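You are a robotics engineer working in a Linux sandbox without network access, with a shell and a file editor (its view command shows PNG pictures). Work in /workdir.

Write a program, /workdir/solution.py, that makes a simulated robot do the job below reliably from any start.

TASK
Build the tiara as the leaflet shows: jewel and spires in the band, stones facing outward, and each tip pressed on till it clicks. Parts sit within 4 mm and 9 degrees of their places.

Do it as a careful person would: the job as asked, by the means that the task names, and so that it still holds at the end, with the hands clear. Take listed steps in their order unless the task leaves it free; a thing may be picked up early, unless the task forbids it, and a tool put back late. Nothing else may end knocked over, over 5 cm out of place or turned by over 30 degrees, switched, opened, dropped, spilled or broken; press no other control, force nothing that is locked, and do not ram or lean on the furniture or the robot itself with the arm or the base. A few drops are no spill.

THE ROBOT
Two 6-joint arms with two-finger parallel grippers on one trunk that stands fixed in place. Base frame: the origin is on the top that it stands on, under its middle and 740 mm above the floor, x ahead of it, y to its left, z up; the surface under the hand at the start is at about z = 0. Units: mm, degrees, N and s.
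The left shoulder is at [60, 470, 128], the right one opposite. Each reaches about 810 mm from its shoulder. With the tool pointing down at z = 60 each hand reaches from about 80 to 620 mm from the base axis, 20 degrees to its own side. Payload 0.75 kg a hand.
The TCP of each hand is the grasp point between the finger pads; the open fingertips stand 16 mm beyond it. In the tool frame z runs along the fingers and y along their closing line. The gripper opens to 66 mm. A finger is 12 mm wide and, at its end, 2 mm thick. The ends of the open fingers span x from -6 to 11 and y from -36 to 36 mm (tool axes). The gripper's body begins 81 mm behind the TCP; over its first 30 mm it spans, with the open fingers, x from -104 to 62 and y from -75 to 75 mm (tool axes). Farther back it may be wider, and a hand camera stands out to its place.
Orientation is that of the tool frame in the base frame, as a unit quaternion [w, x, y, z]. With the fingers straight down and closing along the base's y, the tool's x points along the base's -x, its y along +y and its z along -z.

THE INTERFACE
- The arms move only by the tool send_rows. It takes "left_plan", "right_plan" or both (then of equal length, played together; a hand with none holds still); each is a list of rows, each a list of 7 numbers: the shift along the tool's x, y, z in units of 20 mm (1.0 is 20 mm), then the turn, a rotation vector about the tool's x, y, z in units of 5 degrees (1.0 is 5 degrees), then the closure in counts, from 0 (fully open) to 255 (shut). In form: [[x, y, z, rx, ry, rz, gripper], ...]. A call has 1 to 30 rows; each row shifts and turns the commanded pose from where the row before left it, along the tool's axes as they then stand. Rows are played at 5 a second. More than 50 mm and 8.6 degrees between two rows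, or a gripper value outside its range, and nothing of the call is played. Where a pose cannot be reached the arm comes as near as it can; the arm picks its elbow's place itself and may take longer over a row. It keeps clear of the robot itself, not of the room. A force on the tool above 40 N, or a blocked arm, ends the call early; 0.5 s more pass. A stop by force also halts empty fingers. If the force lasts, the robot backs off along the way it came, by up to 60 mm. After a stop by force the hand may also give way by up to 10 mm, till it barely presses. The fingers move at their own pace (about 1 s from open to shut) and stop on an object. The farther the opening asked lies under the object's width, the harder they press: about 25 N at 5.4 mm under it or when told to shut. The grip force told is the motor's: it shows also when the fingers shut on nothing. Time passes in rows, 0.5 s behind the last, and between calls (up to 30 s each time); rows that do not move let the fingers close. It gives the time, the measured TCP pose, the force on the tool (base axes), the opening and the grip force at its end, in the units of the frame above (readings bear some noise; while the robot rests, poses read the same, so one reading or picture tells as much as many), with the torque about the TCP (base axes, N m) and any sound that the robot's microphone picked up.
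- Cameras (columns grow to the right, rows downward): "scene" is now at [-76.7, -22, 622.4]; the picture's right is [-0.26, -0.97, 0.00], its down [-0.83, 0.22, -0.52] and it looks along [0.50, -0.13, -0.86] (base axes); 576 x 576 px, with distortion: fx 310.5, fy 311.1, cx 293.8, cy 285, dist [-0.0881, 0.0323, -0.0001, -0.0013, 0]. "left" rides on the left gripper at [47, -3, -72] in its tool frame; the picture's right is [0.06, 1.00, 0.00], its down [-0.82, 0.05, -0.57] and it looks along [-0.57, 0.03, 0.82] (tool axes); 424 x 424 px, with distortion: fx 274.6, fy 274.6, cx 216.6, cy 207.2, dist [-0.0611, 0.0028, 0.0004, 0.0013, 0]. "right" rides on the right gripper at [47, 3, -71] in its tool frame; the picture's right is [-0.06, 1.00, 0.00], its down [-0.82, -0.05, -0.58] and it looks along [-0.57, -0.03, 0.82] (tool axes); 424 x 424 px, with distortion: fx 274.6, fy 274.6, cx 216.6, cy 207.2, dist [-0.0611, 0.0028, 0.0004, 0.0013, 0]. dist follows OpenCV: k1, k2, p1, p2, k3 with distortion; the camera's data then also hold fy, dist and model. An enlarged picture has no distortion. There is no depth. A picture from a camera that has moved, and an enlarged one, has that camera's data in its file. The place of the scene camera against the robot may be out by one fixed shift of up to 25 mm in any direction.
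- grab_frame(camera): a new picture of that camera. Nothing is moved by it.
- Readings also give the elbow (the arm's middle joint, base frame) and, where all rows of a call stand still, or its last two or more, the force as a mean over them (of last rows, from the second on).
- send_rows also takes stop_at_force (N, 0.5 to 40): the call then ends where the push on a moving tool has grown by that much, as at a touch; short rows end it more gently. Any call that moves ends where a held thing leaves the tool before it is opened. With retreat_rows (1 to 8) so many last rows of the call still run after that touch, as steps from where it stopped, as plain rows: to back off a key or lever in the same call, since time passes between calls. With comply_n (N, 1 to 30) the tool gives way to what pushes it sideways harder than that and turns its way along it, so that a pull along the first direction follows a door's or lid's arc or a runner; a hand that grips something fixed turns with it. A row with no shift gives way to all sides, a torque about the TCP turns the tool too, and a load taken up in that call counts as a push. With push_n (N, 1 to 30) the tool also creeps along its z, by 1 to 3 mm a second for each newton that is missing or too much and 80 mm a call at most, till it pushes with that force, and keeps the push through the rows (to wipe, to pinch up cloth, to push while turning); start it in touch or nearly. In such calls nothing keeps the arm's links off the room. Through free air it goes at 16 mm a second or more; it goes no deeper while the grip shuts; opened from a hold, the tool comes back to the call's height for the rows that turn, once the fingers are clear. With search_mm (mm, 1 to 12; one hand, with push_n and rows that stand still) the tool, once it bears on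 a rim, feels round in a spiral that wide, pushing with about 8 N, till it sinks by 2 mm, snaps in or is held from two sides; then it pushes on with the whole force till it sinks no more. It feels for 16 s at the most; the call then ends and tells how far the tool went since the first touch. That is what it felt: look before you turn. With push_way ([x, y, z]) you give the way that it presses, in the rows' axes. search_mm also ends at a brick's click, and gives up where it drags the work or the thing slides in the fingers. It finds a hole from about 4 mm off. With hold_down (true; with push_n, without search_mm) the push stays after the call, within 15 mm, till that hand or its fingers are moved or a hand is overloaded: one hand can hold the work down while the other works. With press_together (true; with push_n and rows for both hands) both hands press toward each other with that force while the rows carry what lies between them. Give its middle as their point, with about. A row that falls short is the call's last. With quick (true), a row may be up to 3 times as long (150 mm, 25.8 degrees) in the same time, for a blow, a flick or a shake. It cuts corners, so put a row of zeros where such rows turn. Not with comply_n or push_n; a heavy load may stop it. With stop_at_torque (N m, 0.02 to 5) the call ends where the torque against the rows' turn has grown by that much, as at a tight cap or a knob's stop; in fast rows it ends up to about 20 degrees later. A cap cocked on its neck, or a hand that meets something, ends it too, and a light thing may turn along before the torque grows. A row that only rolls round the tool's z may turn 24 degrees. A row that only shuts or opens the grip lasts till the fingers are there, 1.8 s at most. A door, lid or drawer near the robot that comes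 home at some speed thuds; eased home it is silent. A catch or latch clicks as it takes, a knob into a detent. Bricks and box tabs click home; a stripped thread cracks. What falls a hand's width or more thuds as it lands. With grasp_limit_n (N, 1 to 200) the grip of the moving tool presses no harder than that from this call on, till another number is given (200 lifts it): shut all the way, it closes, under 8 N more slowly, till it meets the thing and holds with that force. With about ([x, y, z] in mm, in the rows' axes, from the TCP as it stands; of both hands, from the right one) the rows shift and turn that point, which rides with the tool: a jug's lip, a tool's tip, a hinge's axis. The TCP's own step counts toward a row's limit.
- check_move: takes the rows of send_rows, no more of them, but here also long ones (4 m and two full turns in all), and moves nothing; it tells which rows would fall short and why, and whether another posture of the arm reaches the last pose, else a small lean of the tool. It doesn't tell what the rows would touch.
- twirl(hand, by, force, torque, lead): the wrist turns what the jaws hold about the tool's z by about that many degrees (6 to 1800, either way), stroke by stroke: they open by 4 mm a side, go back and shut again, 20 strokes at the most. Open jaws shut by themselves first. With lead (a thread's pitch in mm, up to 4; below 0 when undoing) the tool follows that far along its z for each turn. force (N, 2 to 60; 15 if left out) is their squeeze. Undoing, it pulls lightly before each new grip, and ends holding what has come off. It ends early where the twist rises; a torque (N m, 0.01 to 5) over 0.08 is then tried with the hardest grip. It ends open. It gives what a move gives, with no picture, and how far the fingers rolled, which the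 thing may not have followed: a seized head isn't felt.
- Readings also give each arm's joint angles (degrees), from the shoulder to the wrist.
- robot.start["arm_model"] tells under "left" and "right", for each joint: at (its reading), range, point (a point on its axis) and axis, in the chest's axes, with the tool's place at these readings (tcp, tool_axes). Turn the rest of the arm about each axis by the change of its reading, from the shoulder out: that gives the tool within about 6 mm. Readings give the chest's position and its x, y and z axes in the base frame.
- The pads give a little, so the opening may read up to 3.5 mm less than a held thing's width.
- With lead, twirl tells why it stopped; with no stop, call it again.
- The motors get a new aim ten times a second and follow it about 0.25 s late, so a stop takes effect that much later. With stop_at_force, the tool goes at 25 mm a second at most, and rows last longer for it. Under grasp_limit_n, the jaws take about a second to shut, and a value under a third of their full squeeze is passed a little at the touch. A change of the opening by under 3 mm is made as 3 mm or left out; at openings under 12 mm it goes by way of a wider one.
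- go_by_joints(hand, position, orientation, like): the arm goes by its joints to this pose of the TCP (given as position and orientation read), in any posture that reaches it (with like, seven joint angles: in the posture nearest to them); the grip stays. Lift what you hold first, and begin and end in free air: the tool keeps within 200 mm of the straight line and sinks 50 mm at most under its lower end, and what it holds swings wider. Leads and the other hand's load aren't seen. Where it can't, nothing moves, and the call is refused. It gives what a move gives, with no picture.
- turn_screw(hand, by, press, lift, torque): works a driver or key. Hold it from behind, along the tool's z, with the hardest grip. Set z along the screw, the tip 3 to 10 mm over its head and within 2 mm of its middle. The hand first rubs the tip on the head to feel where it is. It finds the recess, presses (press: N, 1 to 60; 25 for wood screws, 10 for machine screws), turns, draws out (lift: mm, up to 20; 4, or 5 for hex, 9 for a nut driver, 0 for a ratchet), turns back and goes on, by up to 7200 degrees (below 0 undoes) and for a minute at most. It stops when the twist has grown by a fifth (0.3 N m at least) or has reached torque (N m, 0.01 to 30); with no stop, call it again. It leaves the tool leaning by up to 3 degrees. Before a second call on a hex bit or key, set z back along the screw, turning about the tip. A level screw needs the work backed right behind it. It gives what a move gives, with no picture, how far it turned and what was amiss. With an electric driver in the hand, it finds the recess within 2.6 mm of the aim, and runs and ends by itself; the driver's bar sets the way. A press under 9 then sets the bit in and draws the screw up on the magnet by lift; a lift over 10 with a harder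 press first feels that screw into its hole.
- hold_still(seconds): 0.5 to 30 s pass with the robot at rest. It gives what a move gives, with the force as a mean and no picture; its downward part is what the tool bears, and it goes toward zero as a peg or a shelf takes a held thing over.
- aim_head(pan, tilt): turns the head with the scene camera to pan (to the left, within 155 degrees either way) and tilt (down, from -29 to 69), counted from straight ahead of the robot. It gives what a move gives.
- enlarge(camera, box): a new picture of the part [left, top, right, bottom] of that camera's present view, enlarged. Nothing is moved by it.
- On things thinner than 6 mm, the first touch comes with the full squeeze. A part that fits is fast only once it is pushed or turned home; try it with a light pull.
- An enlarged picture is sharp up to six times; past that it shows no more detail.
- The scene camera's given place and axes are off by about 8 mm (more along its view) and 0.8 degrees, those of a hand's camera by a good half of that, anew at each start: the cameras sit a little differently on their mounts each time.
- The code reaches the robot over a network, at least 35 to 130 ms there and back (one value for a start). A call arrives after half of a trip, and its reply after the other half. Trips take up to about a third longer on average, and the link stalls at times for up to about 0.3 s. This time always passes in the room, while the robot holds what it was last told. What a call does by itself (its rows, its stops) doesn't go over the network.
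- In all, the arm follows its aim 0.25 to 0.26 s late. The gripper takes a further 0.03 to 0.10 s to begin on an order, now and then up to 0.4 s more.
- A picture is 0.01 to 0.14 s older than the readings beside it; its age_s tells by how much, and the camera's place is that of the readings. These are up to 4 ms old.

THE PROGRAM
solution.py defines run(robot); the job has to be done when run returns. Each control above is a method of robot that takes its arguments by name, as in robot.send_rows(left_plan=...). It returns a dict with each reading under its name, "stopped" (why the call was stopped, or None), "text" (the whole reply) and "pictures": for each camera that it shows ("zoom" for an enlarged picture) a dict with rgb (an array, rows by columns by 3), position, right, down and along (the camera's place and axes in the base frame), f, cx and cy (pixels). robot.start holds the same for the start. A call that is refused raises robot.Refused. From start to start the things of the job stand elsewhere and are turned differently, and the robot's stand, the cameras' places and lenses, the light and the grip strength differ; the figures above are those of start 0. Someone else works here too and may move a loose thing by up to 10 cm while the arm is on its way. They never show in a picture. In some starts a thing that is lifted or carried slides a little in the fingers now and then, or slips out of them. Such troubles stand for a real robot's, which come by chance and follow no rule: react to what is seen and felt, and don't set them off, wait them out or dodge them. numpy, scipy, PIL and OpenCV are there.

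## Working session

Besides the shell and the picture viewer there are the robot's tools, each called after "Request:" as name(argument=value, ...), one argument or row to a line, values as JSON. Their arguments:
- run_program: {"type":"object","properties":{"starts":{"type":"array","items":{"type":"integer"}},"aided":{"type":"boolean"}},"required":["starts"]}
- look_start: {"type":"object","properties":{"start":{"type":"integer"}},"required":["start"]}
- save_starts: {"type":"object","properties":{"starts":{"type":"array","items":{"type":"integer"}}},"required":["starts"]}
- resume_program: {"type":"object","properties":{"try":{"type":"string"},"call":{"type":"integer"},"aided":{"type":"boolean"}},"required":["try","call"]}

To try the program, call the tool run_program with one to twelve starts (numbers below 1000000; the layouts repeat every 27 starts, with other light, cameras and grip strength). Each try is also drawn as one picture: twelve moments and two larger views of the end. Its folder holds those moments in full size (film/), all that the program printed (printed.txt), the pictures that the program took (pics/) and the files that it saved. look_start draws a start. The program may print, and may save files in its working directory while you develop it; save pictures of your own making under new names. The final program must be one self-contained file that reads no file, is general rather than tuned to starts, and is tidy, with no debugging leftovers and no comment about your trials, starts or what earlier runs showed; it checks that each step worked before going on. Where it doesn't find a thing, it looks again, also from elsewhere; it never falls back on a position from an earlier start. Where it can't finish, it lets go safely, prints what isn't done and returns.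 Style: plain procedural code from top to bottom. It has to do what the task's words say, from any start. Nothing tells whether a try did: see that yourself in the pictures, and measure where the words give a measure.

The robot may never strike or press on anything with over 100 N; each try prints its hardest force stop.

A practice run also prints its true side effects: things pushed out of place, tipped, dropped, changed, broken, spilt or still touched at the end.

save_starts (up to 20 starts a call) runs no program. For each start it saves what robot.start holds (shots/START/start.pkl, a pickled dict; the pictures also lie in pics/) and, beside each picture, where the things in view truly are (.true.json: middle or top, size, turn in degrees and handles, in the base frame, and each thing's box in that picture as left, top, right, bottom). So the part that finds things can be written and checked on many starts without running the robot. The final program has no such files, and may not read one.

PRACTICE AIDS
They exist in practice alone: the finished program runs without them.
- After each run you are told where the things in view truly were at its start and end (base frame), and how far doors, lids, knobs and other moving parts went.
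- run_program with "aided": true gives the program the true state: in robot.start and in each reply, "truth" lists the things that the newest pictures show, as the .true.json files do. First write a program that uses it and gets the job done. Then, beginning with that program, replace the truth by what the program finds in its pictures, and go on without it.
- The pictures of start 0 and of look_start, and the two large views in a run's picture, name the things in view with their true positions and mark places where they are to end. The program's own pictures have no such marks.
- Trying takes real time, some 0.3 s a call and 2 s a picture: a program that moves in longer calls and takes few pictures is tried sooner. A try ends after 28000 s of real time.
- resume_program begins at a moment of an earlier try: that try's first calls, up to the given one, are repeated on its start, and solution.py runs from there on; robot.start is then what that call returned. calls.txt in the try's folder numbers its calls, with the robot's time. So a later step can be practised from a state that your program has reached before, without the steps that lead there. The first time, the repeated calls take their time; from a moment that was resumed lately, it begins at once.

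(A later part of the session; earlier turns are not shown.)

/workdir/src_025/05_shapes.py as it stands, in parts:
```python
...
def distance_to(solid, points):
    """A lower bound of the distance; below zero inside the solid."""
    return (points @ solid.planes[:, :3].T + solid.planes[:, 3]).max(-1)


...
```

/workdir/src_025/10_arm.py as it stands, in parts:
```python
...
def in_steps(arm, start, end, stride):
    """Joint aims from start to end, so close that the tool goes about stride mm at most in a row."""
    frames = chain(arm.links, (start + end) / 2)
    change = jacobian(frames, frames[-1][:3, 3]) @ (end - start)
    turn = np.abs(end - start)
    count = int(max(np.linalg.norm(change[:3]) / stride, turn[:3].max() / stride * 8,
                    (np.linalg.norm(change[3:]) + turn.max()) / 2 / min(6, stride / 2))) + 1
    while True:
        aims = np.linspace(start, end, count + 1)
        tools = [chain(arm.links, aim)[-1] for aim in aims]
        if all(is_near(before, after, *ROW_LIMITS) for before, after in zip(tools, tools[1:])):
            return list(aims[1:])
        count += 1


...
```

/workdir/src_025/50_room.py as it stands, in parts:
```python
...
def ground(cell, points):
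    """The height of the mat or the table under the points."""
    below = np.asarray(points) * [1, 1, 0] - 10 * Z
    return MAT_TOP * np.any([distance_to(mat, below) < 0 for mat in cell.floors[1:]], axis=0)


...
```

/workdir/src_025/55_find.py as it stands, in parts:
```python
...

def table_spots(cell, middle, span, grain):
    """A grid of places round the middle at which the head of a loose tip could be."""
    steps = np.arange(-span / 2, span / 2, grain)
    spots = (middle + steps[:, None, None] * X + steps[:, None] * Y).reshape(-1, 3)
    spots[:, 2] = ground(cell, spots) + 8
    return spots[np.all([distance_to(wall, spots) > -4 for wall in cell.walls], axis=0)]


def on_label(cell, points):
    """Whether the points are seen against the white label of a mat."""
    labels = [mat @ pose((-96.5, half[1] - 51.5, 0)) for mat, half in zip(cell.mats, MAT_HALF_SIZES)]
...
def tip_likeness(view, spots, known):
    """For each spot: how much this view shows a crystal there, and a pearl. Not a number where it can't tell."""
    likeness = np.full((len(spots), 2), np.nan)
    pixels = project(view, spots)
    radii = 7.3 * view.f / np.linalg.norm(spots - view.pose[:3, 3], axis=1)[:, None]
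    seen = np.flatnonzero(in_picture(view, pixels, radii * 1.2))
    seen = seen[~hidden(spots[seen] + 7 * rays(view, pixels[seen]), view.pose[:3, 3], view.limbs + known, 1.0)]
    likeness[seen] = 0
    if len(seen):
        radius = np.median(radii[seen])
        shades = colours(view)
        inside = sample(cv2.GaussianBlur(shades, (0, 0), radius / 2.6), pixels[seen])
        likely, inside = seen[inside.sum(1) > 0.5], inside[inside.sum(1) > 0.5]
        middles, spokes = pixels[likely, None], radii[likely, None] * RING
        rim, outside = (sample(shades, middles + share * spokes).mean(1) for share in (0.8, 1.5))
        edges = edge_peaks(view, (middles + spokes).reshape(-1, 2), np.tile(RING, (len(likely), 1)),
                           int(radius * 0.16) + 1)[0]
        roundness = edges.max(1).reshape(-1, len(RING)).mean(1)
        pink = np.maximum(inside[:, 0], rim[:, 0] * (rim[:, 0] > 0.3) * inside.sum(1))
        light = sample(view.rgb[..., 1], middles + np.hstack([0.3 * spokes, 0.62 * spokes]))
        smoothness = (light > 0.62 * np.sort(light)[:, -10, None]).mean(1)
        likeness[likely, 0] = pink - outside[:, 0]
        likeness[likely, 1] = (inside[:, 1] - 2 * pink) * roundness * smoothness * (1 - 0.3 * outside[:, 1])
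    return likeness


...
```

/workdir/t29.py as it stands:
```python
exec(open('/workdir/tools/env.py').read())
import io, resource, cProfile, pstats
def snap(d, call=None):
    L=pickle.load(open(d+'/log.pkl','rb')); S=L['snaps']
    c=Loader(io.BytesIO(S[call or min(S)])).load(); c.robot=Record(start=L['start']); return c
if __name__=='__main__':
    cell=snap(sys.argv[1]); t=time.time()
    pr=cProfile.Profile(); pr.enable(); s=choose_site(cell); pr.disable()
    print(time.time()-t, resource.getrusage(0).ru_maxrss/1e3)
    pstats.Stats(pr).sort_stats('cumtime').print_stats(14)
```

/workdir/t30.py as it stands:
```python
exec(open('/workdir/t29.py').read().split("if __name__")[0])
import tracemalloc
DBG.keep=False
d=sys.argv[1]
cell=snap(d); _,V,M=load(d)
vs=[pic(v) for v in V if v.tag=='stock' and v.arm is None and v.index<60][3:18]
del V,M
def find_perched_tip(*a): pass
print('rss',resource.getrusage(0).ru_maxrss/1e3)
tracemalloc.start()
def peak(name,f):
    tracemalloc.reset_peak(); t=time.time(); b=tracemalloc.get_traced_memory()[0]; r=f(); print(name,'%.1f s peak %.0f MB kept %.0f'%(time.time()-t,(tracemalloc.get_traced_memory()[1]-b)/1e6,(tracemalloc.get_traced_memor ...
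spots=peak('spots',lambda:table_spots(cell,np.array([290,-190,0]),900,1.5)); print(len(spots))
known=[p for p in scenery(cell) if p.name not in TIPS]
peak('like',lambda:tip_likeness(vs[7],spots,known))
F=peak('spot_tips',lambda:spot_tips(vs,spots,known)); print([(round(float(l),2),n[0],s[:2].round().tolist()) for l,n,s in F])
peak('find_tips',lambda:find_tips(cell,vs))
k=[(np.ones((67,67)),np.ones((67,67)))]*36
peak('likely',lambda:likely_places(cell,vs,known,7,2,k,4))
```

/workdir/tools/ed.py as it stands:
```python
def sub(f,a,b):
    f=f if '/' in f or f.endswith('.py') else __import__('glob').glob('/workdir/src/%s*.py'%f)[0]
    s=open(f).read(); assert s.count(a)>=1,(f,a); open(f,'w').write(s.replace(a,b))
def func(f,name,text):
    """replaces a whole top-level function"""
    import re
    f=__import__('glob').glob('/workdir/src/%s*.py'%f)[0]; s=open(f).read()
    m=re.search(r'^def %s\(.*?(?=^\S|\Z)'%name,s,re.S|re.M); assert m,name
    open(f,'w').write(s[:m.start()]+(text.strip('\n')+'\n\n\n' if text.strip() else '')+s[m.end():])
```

```bash
cd /workdir; export OMP_NUM_THREADS=1; cat > e.py <<'E'
exec(open('/workdir/tools/ed.py').read())
func('55','table_spots','''
def table_spots(cell, middle, span, grain):
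    """A grid of places round the middle at which the head of a loose tip could be."""
    steps, rows = np.arange(-span / 2, span / 2, grain), []
    for step in steps:
        row = middle + step * X + steps[:, None] * Y
        row[:, 2] = ground(cell, row) + 8
        rows.append(row[np.all([distance_to(wall, row) > -4 for wall in cell.walls], axis=0)])
    return np.vstack(rows)
''')
sub('55','np.full((len(spots), 2), np.nan)','np.full((len(spots), 2), np.nan, np.float32)')
sub('55','''    while True:
        likeness = np.nansum(by_view, 0) / np.maximum(np.isfinite(by_view).sum(0), 1)
        if likeness.max() < least:''','''    likely = (by_view >= least).any((0, 2))
    by_view, spots = by_view[:, likely], spots[likely]
    while True:
        likeness = np.nansum(by_view, 0) / np.maximum(np.isfinite(by_view).sum(0), 1)
        if likeness.max(initial=0) < least:''')
E
python e.py; python t30.py runs/025_start50 | cut -c1-250; for s in 45 46 47; do echo == $s; grep -E "PLAN|TROUBLE|at grasp|again|LACK|LYING" runs/025_start$s/notes.txt | grep -B4 -A2 TROUBLE | cut -c1-150; done
```

```text
rss 281.168
spots 0.4 s peak 13 MB kept 6
260450
like 0.1 s peak 38 MB kept 6
spot_tips 2.3 s peak 140 MB kept 56
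[(0.98, 'c', [462.0, -404.0]), (0.93, 'c', [470.0, -266.0]), (0.92, 'c', [144.0, -175.0]), (0.92, 'c', [347.0, -379.0]), (0.87, 'c', [194.0, -313.0]), (0.76, 'p', [188.0, -204.0]), (0.65, 'p', [452.0, -318.0]), (0.58, 'p', [460.0, -469.0]), (0.57, 'p
find_tips 14.5 s peak 90 MB kept 0
likely 1.5 s peak 64 MB kept 0
== 45
[114 v78] PLAN band right ease 5.0 opening 26 lean [0, 0] [ 422.21 -155.9     8.59] [ 299.36 -155.43    8.1 ]
[126 v81] at grasp err [ 0.08 -0.54  0.03  0.04  0.01 -0.1 ] F [ 0.4 -0.7  1.4] w 25.8 0.0 q [51. 29. 88. -1. 63. -7.]
[131 v81] TROUBLE stopped in row 7 (right hand): the held thing left the tool; the commanded pose is now the measured one
[189 v136] PLAN band right ease 5.0 opening 26 lean [0, 0] [ 351.95 -145.39    8.76] [ 299.36 -155.43    8.1 ]
[199 v139] at grasp err [ 0.05  0.44  0.51  0.16 -0.02 -0.12] F [0.8 2.2 3.6] w 25.8 0.0 q [ 59.  21. 101.  -1.  58.  -9.]
== 46
[753 v335] at grasp err [ 0.14  0.06  0.03 -0.06  0.11 -0.15] F [ 2.3 -0.6 -4.4] w 23.9 0.0 q [ -1.  21. 117.  39.  73.  34.]
[780 v344] PLAN crystal tip right ease 4.4 opening 24 lean [0, 0] [ 232.66 -420.03    6.89] [ 342.8  -336.01   14.92]
[788 v347] again 0.85 crystal tip [ 234.26 -409.17    8.  ] [ 234.26 -411.17    6.95]
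[794 v347] at grasp err [ 1.77  0.88  3.68  0.37 -0.42  0.15] F [-1.6 -2.7 23.2] w 24.2 2.1 q [ 17. -17. 151.   2.  44. 112.]
[794 v347] TROUBLE the fingers did not get round the crystal tip
[857 v405] PLAN crystal tip right ease 4.5 opening 24 lean [0, 0] [ 232.84 -419.91    6.92] [ 289.51 -339.3    14.92]
[864 v408] again 0.85 crystal tip [ 234.4  -410.04    8.  ] [ 234.4  -411.04    6.98]
--
[997 v438] PLAN crystal tip right ease 4.0 opening 24 lean [45, 44] [ 342.8  -336.01   14.92] [244.22 -36.63  53.07]
[1004 v441] again 0.68 crystal tip [ 350.3 -345.8   16. ] [ 347.3  -343.8    14.92]
[1010 v441] at grasp err [ 0.53  0.14  0.84  0.1  -0.13  0.05] F [ 1.  -0.7  3.4] w 23.7 0.1 q [ -1.  21. 116.  40.  73.  34.]
[1038 v450] PLAN pearl tip right ease 5.0 opening 24 lean [14, 15] [ 291.65 -306.97    7.98] [ 208.23 -148.24   81.04]
[1045 v453] TROUBLE the pearl tip is not where it was
[1106 v511] PLAN pearl tip right ease 5.0 opening 24 lean [15, 15] [ 141.05 -268.74   -0.06] [ 208.17 -148.14   81.24]
[1113 v514] again 0.73 pearl tip [ 142.04 -268.69    8.  ] [ 141.04 -268.69    8.94]
== 47
[978 v390] at grasp err [ 0.13  0.69  0.63  0.42 -0.1  -0.34] F [1.9 0.6 3.6] w 23.8 0.0 q [ 41.  31.  87.  19.  54. -52.]
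[1007 v399] PLAN pearl tip right ease 4.3 opening 19 lean [0, 0] [ 386.31 -276.53    6.91] [ 289.51 -289.3    15.  ]
[1014 v402] again 0.40 pearl tip [ 391.36 -270.08    8.  ] [ 391.36 -269.08    6.97]
[1019 v402] at grasp err [-0.68 -0.18  4.25  0.07  0.17 -0.12] F [ 0.9  1.3 15.3] w 18.8 0.7 q [ 29.  17. 108.   5.  57. -17.]
[1019 v402] TROUBLE the fingers did not get round the pearl tip
[1081 v460] PLAN pearl tip right ease 4.3 opening 19 lean [0, 0] [ 386.3  -276.37    6.9 ] [ 289.51 -289.3    15.  ]
[1087 v463] again 0.35 pearl tip [ 390.4  -269.95    8.  ] [ 391.4  -268.95    6.96]
```

```bash
cd /workdir; cat build.sh; wc -l src/*; ls runs | tail -30; free -m; nproc
```

```text
#!/bin/bash
# usage: build.sh [experiment files]  -> solution.py with debugging
cd /workdir; cat src/[0-9]*.py src/dbg.py "$@" > solution.py; python -m py_compile solution.py
   102 src/00_head.py
    60 src/05_shapes.py
    71 src/06_parts.py
   191 src/10_arm.py
    86 src/20_cam.py
   162 src/30_cal.py
   129 src/40_fit.py
   126 src/50_room.py
   365 src/55_find.py
   147 src/60_move.py
   228 src/65_plan.py
    81 src/70_setup.py
   290 src/80_work.py
   176 src/90_main.py
    76 src/dbg.py
  2290 total
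019_start31
019_start32
019_start33
019_start34
019_start36
019_start38
019_start39
019_start41
020_start33
020_start34
020_start39
020_start41
020_start42
020_start43
021_start41
022_start41
023_start41
024_start41
025_start45
025_start46
025_start47
025_start48
025_start49
025_start50
025_start51
025_start52
025_start53
025_start55
025_start56
025_start57
               total        used        free      shared  buff/cache   available
Mem:            3984         346        3261          13         624        3638
Swap:              0           0           0
2
```

```bash
cd /workdir; cat src/00_head.py src/05_shapes.py src/06_parts.py src/10_arm.py
```

```text
"""Builds the tiara: jewel and spires go into the band, then the tips are pressed on.

Poses are 4x4 matrices in the base frame; lengths are in mm and angles in degrees.
"""
from types import SimpleNamespace as Record

import cv2
import numpy as np
from scipy.ndimage import gaussian_filter1d
from scipy.optimize import linear_sum_assignment
from scipy.sparse.csgraph import dijkstra
from scipy.spatial import ConvexHull, cKDTree
from scipy.spatial.transform import Rotation

X, Y, Z = np.eye(3)
RAD = np.pi / 180


class Trouble(Exception):
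    """A step that can't be completed."""


class OutOfReach(Trouble):
    """A step that can't be begun as things lie."""


# ---------------------------------------------------------------- geometry

def unit(v):
    v = np.asarray(v, float)
    return v / np.maximum(np.linalg.norm(v, axis=-1, keepdims=True), 1e-12)


def heading(azimuth):
    return np.array([np.cos(azimuth * RAD), np.sin(azimuth * RAD), 0.0])


def azimuth_of(v):
    return np.arctan2(v[1], v[0]) / RAD


def wrap(angle):
    return (angle + 180) % 360 - 180


def pose(position=(0, 0, 0), turn=(0, 0, 0)):
    """The pose with this position and this rotation vector."""
    t = np.eye(4)
    t[:3, :3] = cv2.Rodrigues(np.asarray(turn, float) * RAD)[0]
    t[:3, 3] = position
    return t


def frame(position, x, z):
    """The pose with its z axis along z and its x axis as near to x as may be."""
    z = unit(z)
    y = unit(np.cross(z, x))
    t = np.eye(4)
    t[:3] = np.column_stack([np.cross(y, z), y, z, position])
    return t


def inverse(t):
    return np.linalg.inv(t)


def carry(t, points):
    return np.asarray(points, float) @ t[:3, :3].T + t[:3, 3]


def turn_of(t):
    return Rotation.from_matrix(t[:3, :3]).as_rotvec() / RAD


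def shifted(t, shift):
    return pose(shift) @ t


def raised(t, height):
    return shifted(t, Z * height)


def gap_between(a, b):
    """Shift and turn, in base axes, that take pose a to pose b."""
    return np.r_[b[:3, 3] - a[:3, 3], turn_of(b @ inverse(a))]


def is_near(a, b, shift, turn):
    """Whether two poses differ by less than this shift and this turn."""
    return (np.linalg.norm(gap_between(a, b).reshape(2, 3), axis=1) < (shift, turn)).all()


def nudged(t, step):
    """Pose t after a shift and a turn about its own origin, both in base axes."""
    return pose(t[:3, 3] + step[:3], step[3:]) @ shifted(t, -t[:3, 3])


def tool_pose(position, azimuth, lean=0.0):
    """The tool pointing down, its camera toward azimuth and its body leaning to that side."""
    return pose(position, Z * azimuth) @ pose(turn=Y * lean) @ pose(turn=X * 180)


# ---------------------------------------------------------------- shapes
# A shape is a set of convex solids. It keeps their planes, points along their edges (to find it in
# pictures), each with the two faces that meet there, and points all over it (to keep clear of it).

def convex(corners):
    hull = ConvexHull(corners)
    planes = hull.equations[np.unique(hull.equations.round(4) + 0.0, axis=0, return_index=True)[1]]
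    edges = [(*hull.points[np.delete(hull.simplices[i], k)], hull.equations[i, :3], hull.equations[j, :3])
             for i, others in enumerate(hull.neighbors) for k, j in enumerate(others)
             if i < j and hull.equations[i, :3] @ hull.equations[j, :3] < 0.9999]
    middle = (hull.min_bound + hull.max_bound) / 2
    return Record(planes=planes, edges=edges, middle=middle, radius=np.linalg.norm(hull.points - middle, axis=1).max())


def distance_to(solid, points):
    """A lower bound of the distance; below zero inside the solid."""
    return (points @ solid.planes[:, :3].T + solid.planes[:, 3]).max(-1)


def shape(corner_sets, outlines=(), spacing=0.6):
    """The union of these solids, with outlines (corners, normal) drawn on its faces."""
    solids = [convex(corners) for corners in corner_sets]
    edges = [edge for solid in solids for edge in solid.edges]
    edges += [(a, b, normal, normal) for corners, normal in outlines for a, b in zip(corners, np.roll(corners, 1, 0))]
    starts, ends, first, second = np.array(edges).transpose(1, 0, 2)
    lengths = np.linalg.norm(ends - starts, axis=1)
    counts = np.maximum(np.round(lengths / spacing), 1).astype(int)
    edge = np.repeat(np.arange(len(edges)), counts)
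    share = np.concatenate([(np.arange(count) + 0.5) / count for count in counts])
    points = starts[edge] + share[:, None] * (ends - starts)[edge]
    faces = np.stack([first, second], 1)[edge]
    bend = (first * second).sum(1)[edge]
    keep = np.ones(len(points), bool)
    for solid in solids:
        for side in (0, 1):
            beyond = points + 0.1 * faces[:, side] - 0.06 * unit(faces[:, 1 - side] - bend[:, None] * faces[:, side])
            keep &= distance_to(solid, beyond) > 0
    low, high = points.min(0), points.max(0)
    cloud = points[np.unique(np.round(points / (4 * spacing)), axis=0, return_index=True)[1]]
    return Record(solids=solids, points=points[keep], tangents=unit(ends - starts)[edge][keep], faces=faces[keep],
                  crease=((bend < 0.6) | (bend > 0.9999))[keep], cloud=cloud, middle=(low + high) / 2,
                  half=(high - low) / 2)


def box(x, y, z):
    return np.array([(a, b, c) for a in x for b in y for c in z], float)


def rectangle(half_x, half_y, z):
    return np.array([(half_x, half_y, z), (-half_x, half_y, z), (-half_x, -half_y, z), (half_x, -half_y, z)], float)


def lathed(profile, facets=20):
    return np.array([radius * heading(360 * k / facets) + z * Z for radius, z in profile for k in range(facets)])


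def plate(profile, half_thickness):
    return np.vstack([rectangle(half_thickness, half_width, z) for half_width, z in profile])


# ---------------------------------------------------------------- the kit and the hand
# The jewel and the spires have their origin under the tab and their stones toward x. A tip has its
# origin under the collar. The band has its origin under the ring's centre and its front toward x.

SOCKET_TOP, SEAT, HOLDER_TOP, HOLDER_SEAT, PIN = 17.1, 4.0, 14.1, 2.2, 6.0
SOCKETS = {k: pose(turn=Z * 22 * k) @ pose((72, 0, 0)) for k in range(-4, 5)} | {'front': pose((81.25, 0, 0))}
HEIGHTS = {'front jewel': 38.4, 'tallest spire': 87.2, 'tall spire': 74.7, 'medium spire': 64.5,
           'short spire': 55.6, 'shortest spire': 46.6, 'crystal tip': 17.0, 'pearl tip': 15.3}
SPIRES = ('tallest spire', 'tall spire', 'medium spire', 'short spire', 'shortest spire')
FLATS = ('front jewel', *SPIRES)
TIPS = ('crystal tip', 'pearl tip')
INSERTIONS = [('front jewel', 'front')] + [(SPIRES[abs(k)], k) for k in (0, 1, -1, 2, -2, 3, -3, 4, -4)]
PRESSINGS = [('crystal tip', k) for k in (0, 2, -2, 4, -4)] + [('pearl tip', k) for k in (1, -1, 3, -3)]
NOWHERE = pose(-500 * Z)
HOLDERS = [pose((-69.8 + 68 * row, 70 - 47 * column, 0), Z * 180)
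           for row, columns in enumerate((4, 4, 2)) for column in range(columns)]
PEGS = [pose((x, y, 0)) for x in (-60, 0, 60) for y in (-50, 0, 50)]


def band_shape():
    def wall(angles, radius, height):
        return [[heading(angle) * r + Z * z for angle in pair for r in (radius - 1.85, radius + 1.85)
                 for z in (0, height)] for pair in zip(angles, angles[1:])]
    solids = [carry(socket, box((-4.65, 4.65), (-7.15, 7.15), (0, SOCKET_TOP))) for socket in SOCKETS.values()]
    solids += wall(np.arange(-88, 89, 22), 74.3, 15)
    solids += wall(np.linspace(90, 146, 5), 73.8, 9) + wall(np.linspace(-90, -146, 5), 73.8, 9)
    return shape(solids, [(carry(socket, rectangle(3.37, 5.85, SOCKET_TOP)), Z) for socket in SOCKETS.values()])


def spire_shape(height):
    top = height - PIN
    outline = zip((6.85, 10.5, 7.6, 4.0), 13.8 + (top - 13.8) * np.array([0, 0.39, 0.72, 1]))
    return shape([plate(outline, 1.95), plate([(4.6, 0), (4.6, 14)], 1.95),
                  lathed([(1.55, top - 1), (1.55, height - 1), (0.95, height)], 12)])


def jewel_shape():
    stone = carry(pose((0, 0, 26), Y * 90), lathed([(9.9, 1.9), (5.5, 7)], 12))
    return shape([plate([(5.1, 13.6), (12.4, 20.9), (12.4, 31.1), (5.1, 38.4)], 2), stone,
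                  plate([(4.6, 0), (4.6, 14)], 1.95)])


def tip_shape(profile):
    return shape([lathed([(5, 0), (5, 3)]), lathed(profile)], [(lathed([(2.8, 0)]), -Z)])


SHAPES = {name: spire_shape(HEIGHTS[name]) for name in SPIRES} | {
    'front jewel': jewel_shape(), 'band': band_shape(),
    'crystal tip': tip_shape([(4.6, 2.8), (6.92, 5.25), (6.92, 12.8), (5, 15.8), (0.2, 17.1)]),
    'pearl tip': tip_shape([(4.6, 2.8), (7, 5), (7, 11), (5.4, 14), (2.2, 15.3)]),
    'holder': shape([box((-5.5, 5.5), (-8.1, 8.1), (0, HOLDER_TOP))], [(rectangle(2.4, 5.2, HOLDER_TOP), Z)]),
    'peg': shape([lathed([(5.5, 0), (5.5, 4)]), lathed([(1.4, 3), (1.4, 9)], 8)])}

FINGER_END = np.array([3.55, 0, 15.5])
FINGER_SECTIONS = [[(-1.5, 0, 15.5), (8.6, 0, 15.5), (-1.5, 1.65, 15.5), (8.6, 1.65, 15.5)],
                   [(-15.3, 4.1, -22), (15.8, 4.1, -22), (-18, 15.8, -22), (17, 15.8, -22)],
                   box((-28, 26), (6.5, 29), [-45]), box((-30, 32), (6.5, 31), [-78])]
FINGER_TIP = shape([np.vstack(FINGER_SECTIONS[:2])])
FINGER_ROOT = shape([np.vstack(FINGER_SECTIONS[1:])], spacing=2)
SIDE_CAMERA = [(x, y, z) for x, z in ((-100, -92), (-114, -118), (-55, -148), (-44, -118)) for y in (-27, 27)]
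HAND = shape([box((-33, 29), (-81, 81), (-105, -74)), box((25, 67), (-16, 16), (-102, -69)), SIDE_CAMERA,
              box((-44, 44), (-44, 44), (-225, -100))], spacing=4)
FOREARM = shape([box((-33, 33), (-45, 45), (-33, 290))], spacing=6)
UPPER_ARM = shape([carry(pose(turn=Y * 11.2), lathed([(45, 150), (62, 290), (62, 320), (30, 360)], 12))], spacing=6)


def thing(name, at, form=None):
    return Record(name=name, pose=at, shape=form or SHAPES[name], host=None, socket=None,
                  missing=False, laid_out=False)


# ---------------------------------------------------------------- arms

JOINT_AXES = (Z, Y, Y, Z, Y, Z)
JOINT_READINGS = [0, 1, 3, 4, 5, 6]
COMPLIANCE = np.array([0, 0.105, 0.105, 0.6, 0.37, 0])      # degrees for each N m
FRICTION = np.array([0.27, 0.21, 0.15, 0.11, 0.10, 0.29])   # degrees, without load
LOAD_FRICTION = np.array([0, 0.05, 0.05, 0.12, 0.08, 0])    # degrees for each N m
FULL_OPENING = 66.5
ROW_LIMITS = (46, 8)


def picture_pose(picture):
    return frame(picture['position'], picture['right'], picture['along'])


def make_arm(robot, name):
    """An arm's links, from its model. Joint angles of the left arm are mirrored into those of a right one."""
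    start = robot.start
    model = start['arm_model'][name]
    sign = 1 if name == 'right' else -1
    mirror = np.array([sign, 1, 1, sign, 1, sign])
    q = np.array(model['at'])[JOINT_READINGS] * mirror
    point = np.array(model['point'])
    upper = pose(turn=-Y * q[1])[:3, :3] @ pose(turn=-Z * q[0])[:3, :3] @ (point[3] - point[1])
    links = [point[1] + np.round(start['chest position']), 0 * Z, upper * [1, 0, 1],
             Z * np.linalg.norm(point[5] - point[3]), 0 * Z, 0 * Z, Z * np.linalg.norm(model['tcp'] - point[5])]
    arm = Record(name=name, mirror=mirror, links=[pose(link) for link in links], q=q, grip=0, opening=FULL_OPENING,
                 bias=np.full(6, 0.06), bias_variance=np.full(6, 0.02), load=None)
    arm.bent_links = list(arm.links)
    take_readings(arm, start)
    arm.aim = arm.q.copy()
    arm.given_mount = inverse(chain(arm.links, arm.q)[-1]) @ picture_pose(start['pictures'][name])
    arm.mount = arm.given_mount
    return arm


def chain(links, q):
    """The frames of the six joints, each before its own turn, and that of the tool."""
    frames = [links[0]]
    for axis, angle, link in zip(JOINT_AXES, q, links[1:]):
        frames.append(frames[-1] @ pose(turn=axis * angle) @ link)
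    return frames


def jacobian(frames, point):
    """How a point that rides on the tool shifts and turns with each degree of each joint."""
    axes = np.array([f[:3, :3] @ axis for f, axis in zip(frames, JOINT_AXES)])
    origins = np.array([f[:3, 3] for f in frames[:6]])
    return np.vstack([np.cross(axes, point - origins).T * RAD, axes.T])


def nominal_joints(arm, target):
    """Joint angles for a pose as the motors read it, with the elbow up, or None if it is out of reach."""
    upper, fore = arm.links[2][:3, 3], arm.links[3][2, 3]
    wrist = target[:3, 3] - target[:3, 2] * arm.links[6][2, 3] - arm.links[0][:3, 3]
    length, span = np.linalg.norm(upper), np.linalg.norm(wrist)
    if not 40 < span < length + fore - 1:
        return None
    rise = np.arctan2(np.hypot(wrist[0], wrist[1]), wrist[2])
    shoulder = rise - np.arccos((length ** 2 + span ** 2 - fore ** 2) / (2 * length * span))
    bend = np.pi - np.arccos((length ** 2 + fore ** 2 - span ** 2) / (2 * length * fore))
    offset = np.arctan2(upper[0], upper[2])
    q = np.array([np.arctan2(wrist[1], wrist[0]), shoulder - offset, bend + offset]) / RAD
    r = (pose(turn=Z * q[0]) @ pose(turn=Y * (q[1] + q[2])))[:3, :3].T @ target[:3, :3]
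    return np.r_[q, np.array([np.arctan2(r[1, 2], r[0, 2]), np.arccos(np.clip(r[2, 2], -1, 1)),
                              np.arctan2(r[2, 1], -r[2, 0])]) / RAD]


def joints_for(arm, target, near=None):
    """Joint readings at which the tool truly has this pose, or None."""
    q = nominal_joints(arm, target) if near is None else near
    if q is None:
        return None
    for _ in range(12):
        frames = chain(arm.bent_links, q)
        miss = gap_between(frames[-1], target)
        if np.abs(miss).max() < 0.02:
            return q
        step = np.linalg.lstsq(jacobian(frames, frames[-1][:3, 3]), miss, rcond=1e-4)[0]
        q = q + step / max(1, np.abs(step).max() / 15)
    return None


def tool_of(arm, q=None):
    return chain(arm.bent_links, arm.q if q is None else q)[-1]


def take_readings(arm, reply):
    """Merges the rounded readings of joints, elbow and tool into finer joint angles."""
    name = arm.name
    arm.readings = list(reply[name + '_joint angles'])
    q = np.array(arm.readings)[JOINT_READINGS] * arm.mirror
    frames = chain(arm.links, q)
    tool, elbow = frames[-1][:3, 3], frames[2][:3, 3]
    rows = np.vstack([np.eye(6) / 0.035, jacobian(frames, tool)[:3] / 0.08,
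                      jacobian(frames, elbow)[:3] * [1, 1, 0, 0, 0, 0] / 0.1])
    misses = np.r_[np.zeros(6), (reply[name + '_position'] - tool) / 0.08, (reply[name + '_elbow'] - elbow) / 0.1]
    arm.q = q + np.linalg.lstsq(rows, misses, rcond=None)[0]
    arm.opening = reply[name + '_width']
    arm.force = np.array(reply[name + '_force'])


def take_reply(cell, reply):
    cell.reply = reply
    cell.sounds += str(reply.get('heard', ''))
    for arm in cell.arms:
        take_readings(arm, reply)


def play(cell, arm, aims, opening=None, **options):
    """Sends the motors through these joint aims, one row each. Tells why the arm stopped early, if it did."""
    if opening is not None:
        arm.grip = int(np.clip(round(255 * (1 - opening / FULL_OPENING)), 0, 255))
    rows, last = [], chain(arm.links, arm.aim)[-1]
    for aim in aims:
        target = chain(arm.links, aim)[-1]
        step = inverse(last) @ target
        rows.append([*map(float, step[:3, 3] / 20), *map(float, turn_of(step) / 5), arm.grip])
        last = target
    for first in range(0, len(rows), 30):
        reply = cell.robot.send_rows(**{arm.name + '_plan': rows[first:first + 30]}, **options)
        arm.aim = aims[min(first + 30, len(rows)) - 1].copy()
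        take_reply(cell, reply)
        log_move(cell, arm, reply)  #DBG
        if reply['stopped']:
            arm.aim = aim_for(arm, arm.q, 0, 0)
            return reply['stopped']
    return None


def align_aim(cell, arm):
    """Gives the motors the pose that they are believed to aim at, since rows only add to their aim."""
    target = chain(arm.links, arm.aim)[-1]
    orientation = np.roll(Rotation.from_matrix(target[:3, :3]).as_quat(), 1)
    try:
        reply = cell.robot.go_by_joints(hand=arm.name, position=target[:3, 3].tolist(),
                                        orientation=orientation.tolist(), like=arm.readings)
    except cell.robot.Refused as refusal:
        note('REFUSED', refusal)  #DBG
        return
    take_reply(cell, reply)
    log_move(cell, arm, reply)  #DBG


def in_steps(arm, start, end, stride):
    """Joint aims from start to end, so close that the tool goes about stride mm at most in a row."""
    frames = chain(arm.links, (start + end) / 2)
    change = jacobian(frames, frames[-1][:3, 3]) @ (end - start)
    turn = np.abs(end - start)
    count = int(max(np.linalg.norm(change[:3]) / stride, turn[:3].max() / stride * 8,
                    (np.linalg.norm(change[3:]) + turn.max()) / 2 / min(6, stride / 2))) + 1
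    while True:
        aims = np.linspace(start, end, count + 1)
        tools = [chain(arm.links, aim)[-1] for aim in aims]
        if all(is_near(before, after, *ROW_LIMITS) for before, after in zip(tools, tools[1:])):
            return list(aims[1:])
        count += 1


def aim_for(arm, q, way, push):
    """The aim at which the soft joints come to rest at q, going this way and pushing down with this force."""
    frames = chain(arm.links, q)
    elbow, wrist, hand, finger = (-jacobian(frames, point)[2] / RAD / 1000 for point in (
        frames[2][:3, 3], frames[4][:3, 3], *carry(frames[6], [-115 * Z, 12 * Z])))
    torque = 11.3 * elbow * [1, 1, 1, 0, 0, 0] + 4.5 * wrist + 12 * hand - push * finger
    way = np.clip(way + push * finger * 4, -1, 1) if push else way
    return q - arm.bias - COMPLIANCE * torque + (FRICTION + LOAD_FRICTION * np.abs(torque)) * way


def follow(cell, arm, path, strides=30, opening=None, free=True, push=0.0):
    """Moves through these joint readings. In free air it learns from where the joints come to rest."""
    aims, last, here = [], arm.aim, arm.q
    for q, stride in zip(path, np.broadcast_to(strides, len(path))):
        way = np.clip((q - here) / 0.06, -1, 1)
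        aim = aim_for(arm, q, way, push)
        aims += in_steps(arm, last, aim, stride) + [aim] * int(stride > 15)
        last, here = aim, q
    stopped = play(cell, arm, aims + [last], opening)
    if stopped:
        align_aim(cell, arm)
        raise Trouble(stopped)
    if free and not is_near(tool_of(arm), tool_of(arm, here), 14, 3.5):
        note('SHORT', arm.q - here)  #DBG
        arm.aim = aim_for(arm, arm.q, 0, 0)
        align_aim(cell, arm)
        raise Trouble('the %s arm fell short of its goal' % arm.name)
    arm.bias_variance = np.minimum(arm.bias_variance + 0.0005 + len(aims) * 0.0002, 0.02)
    if free:
        gain = (np.abs(way) == 1) * arm.bias_variance / (arm.bias_variance + 0.02)
        arm.bias = np.clip(arm.bias + gain * (arm.q - here), -0.6, 0.7)
        arm.bias_variance = arm.bias_variance * (1 - gain)
```

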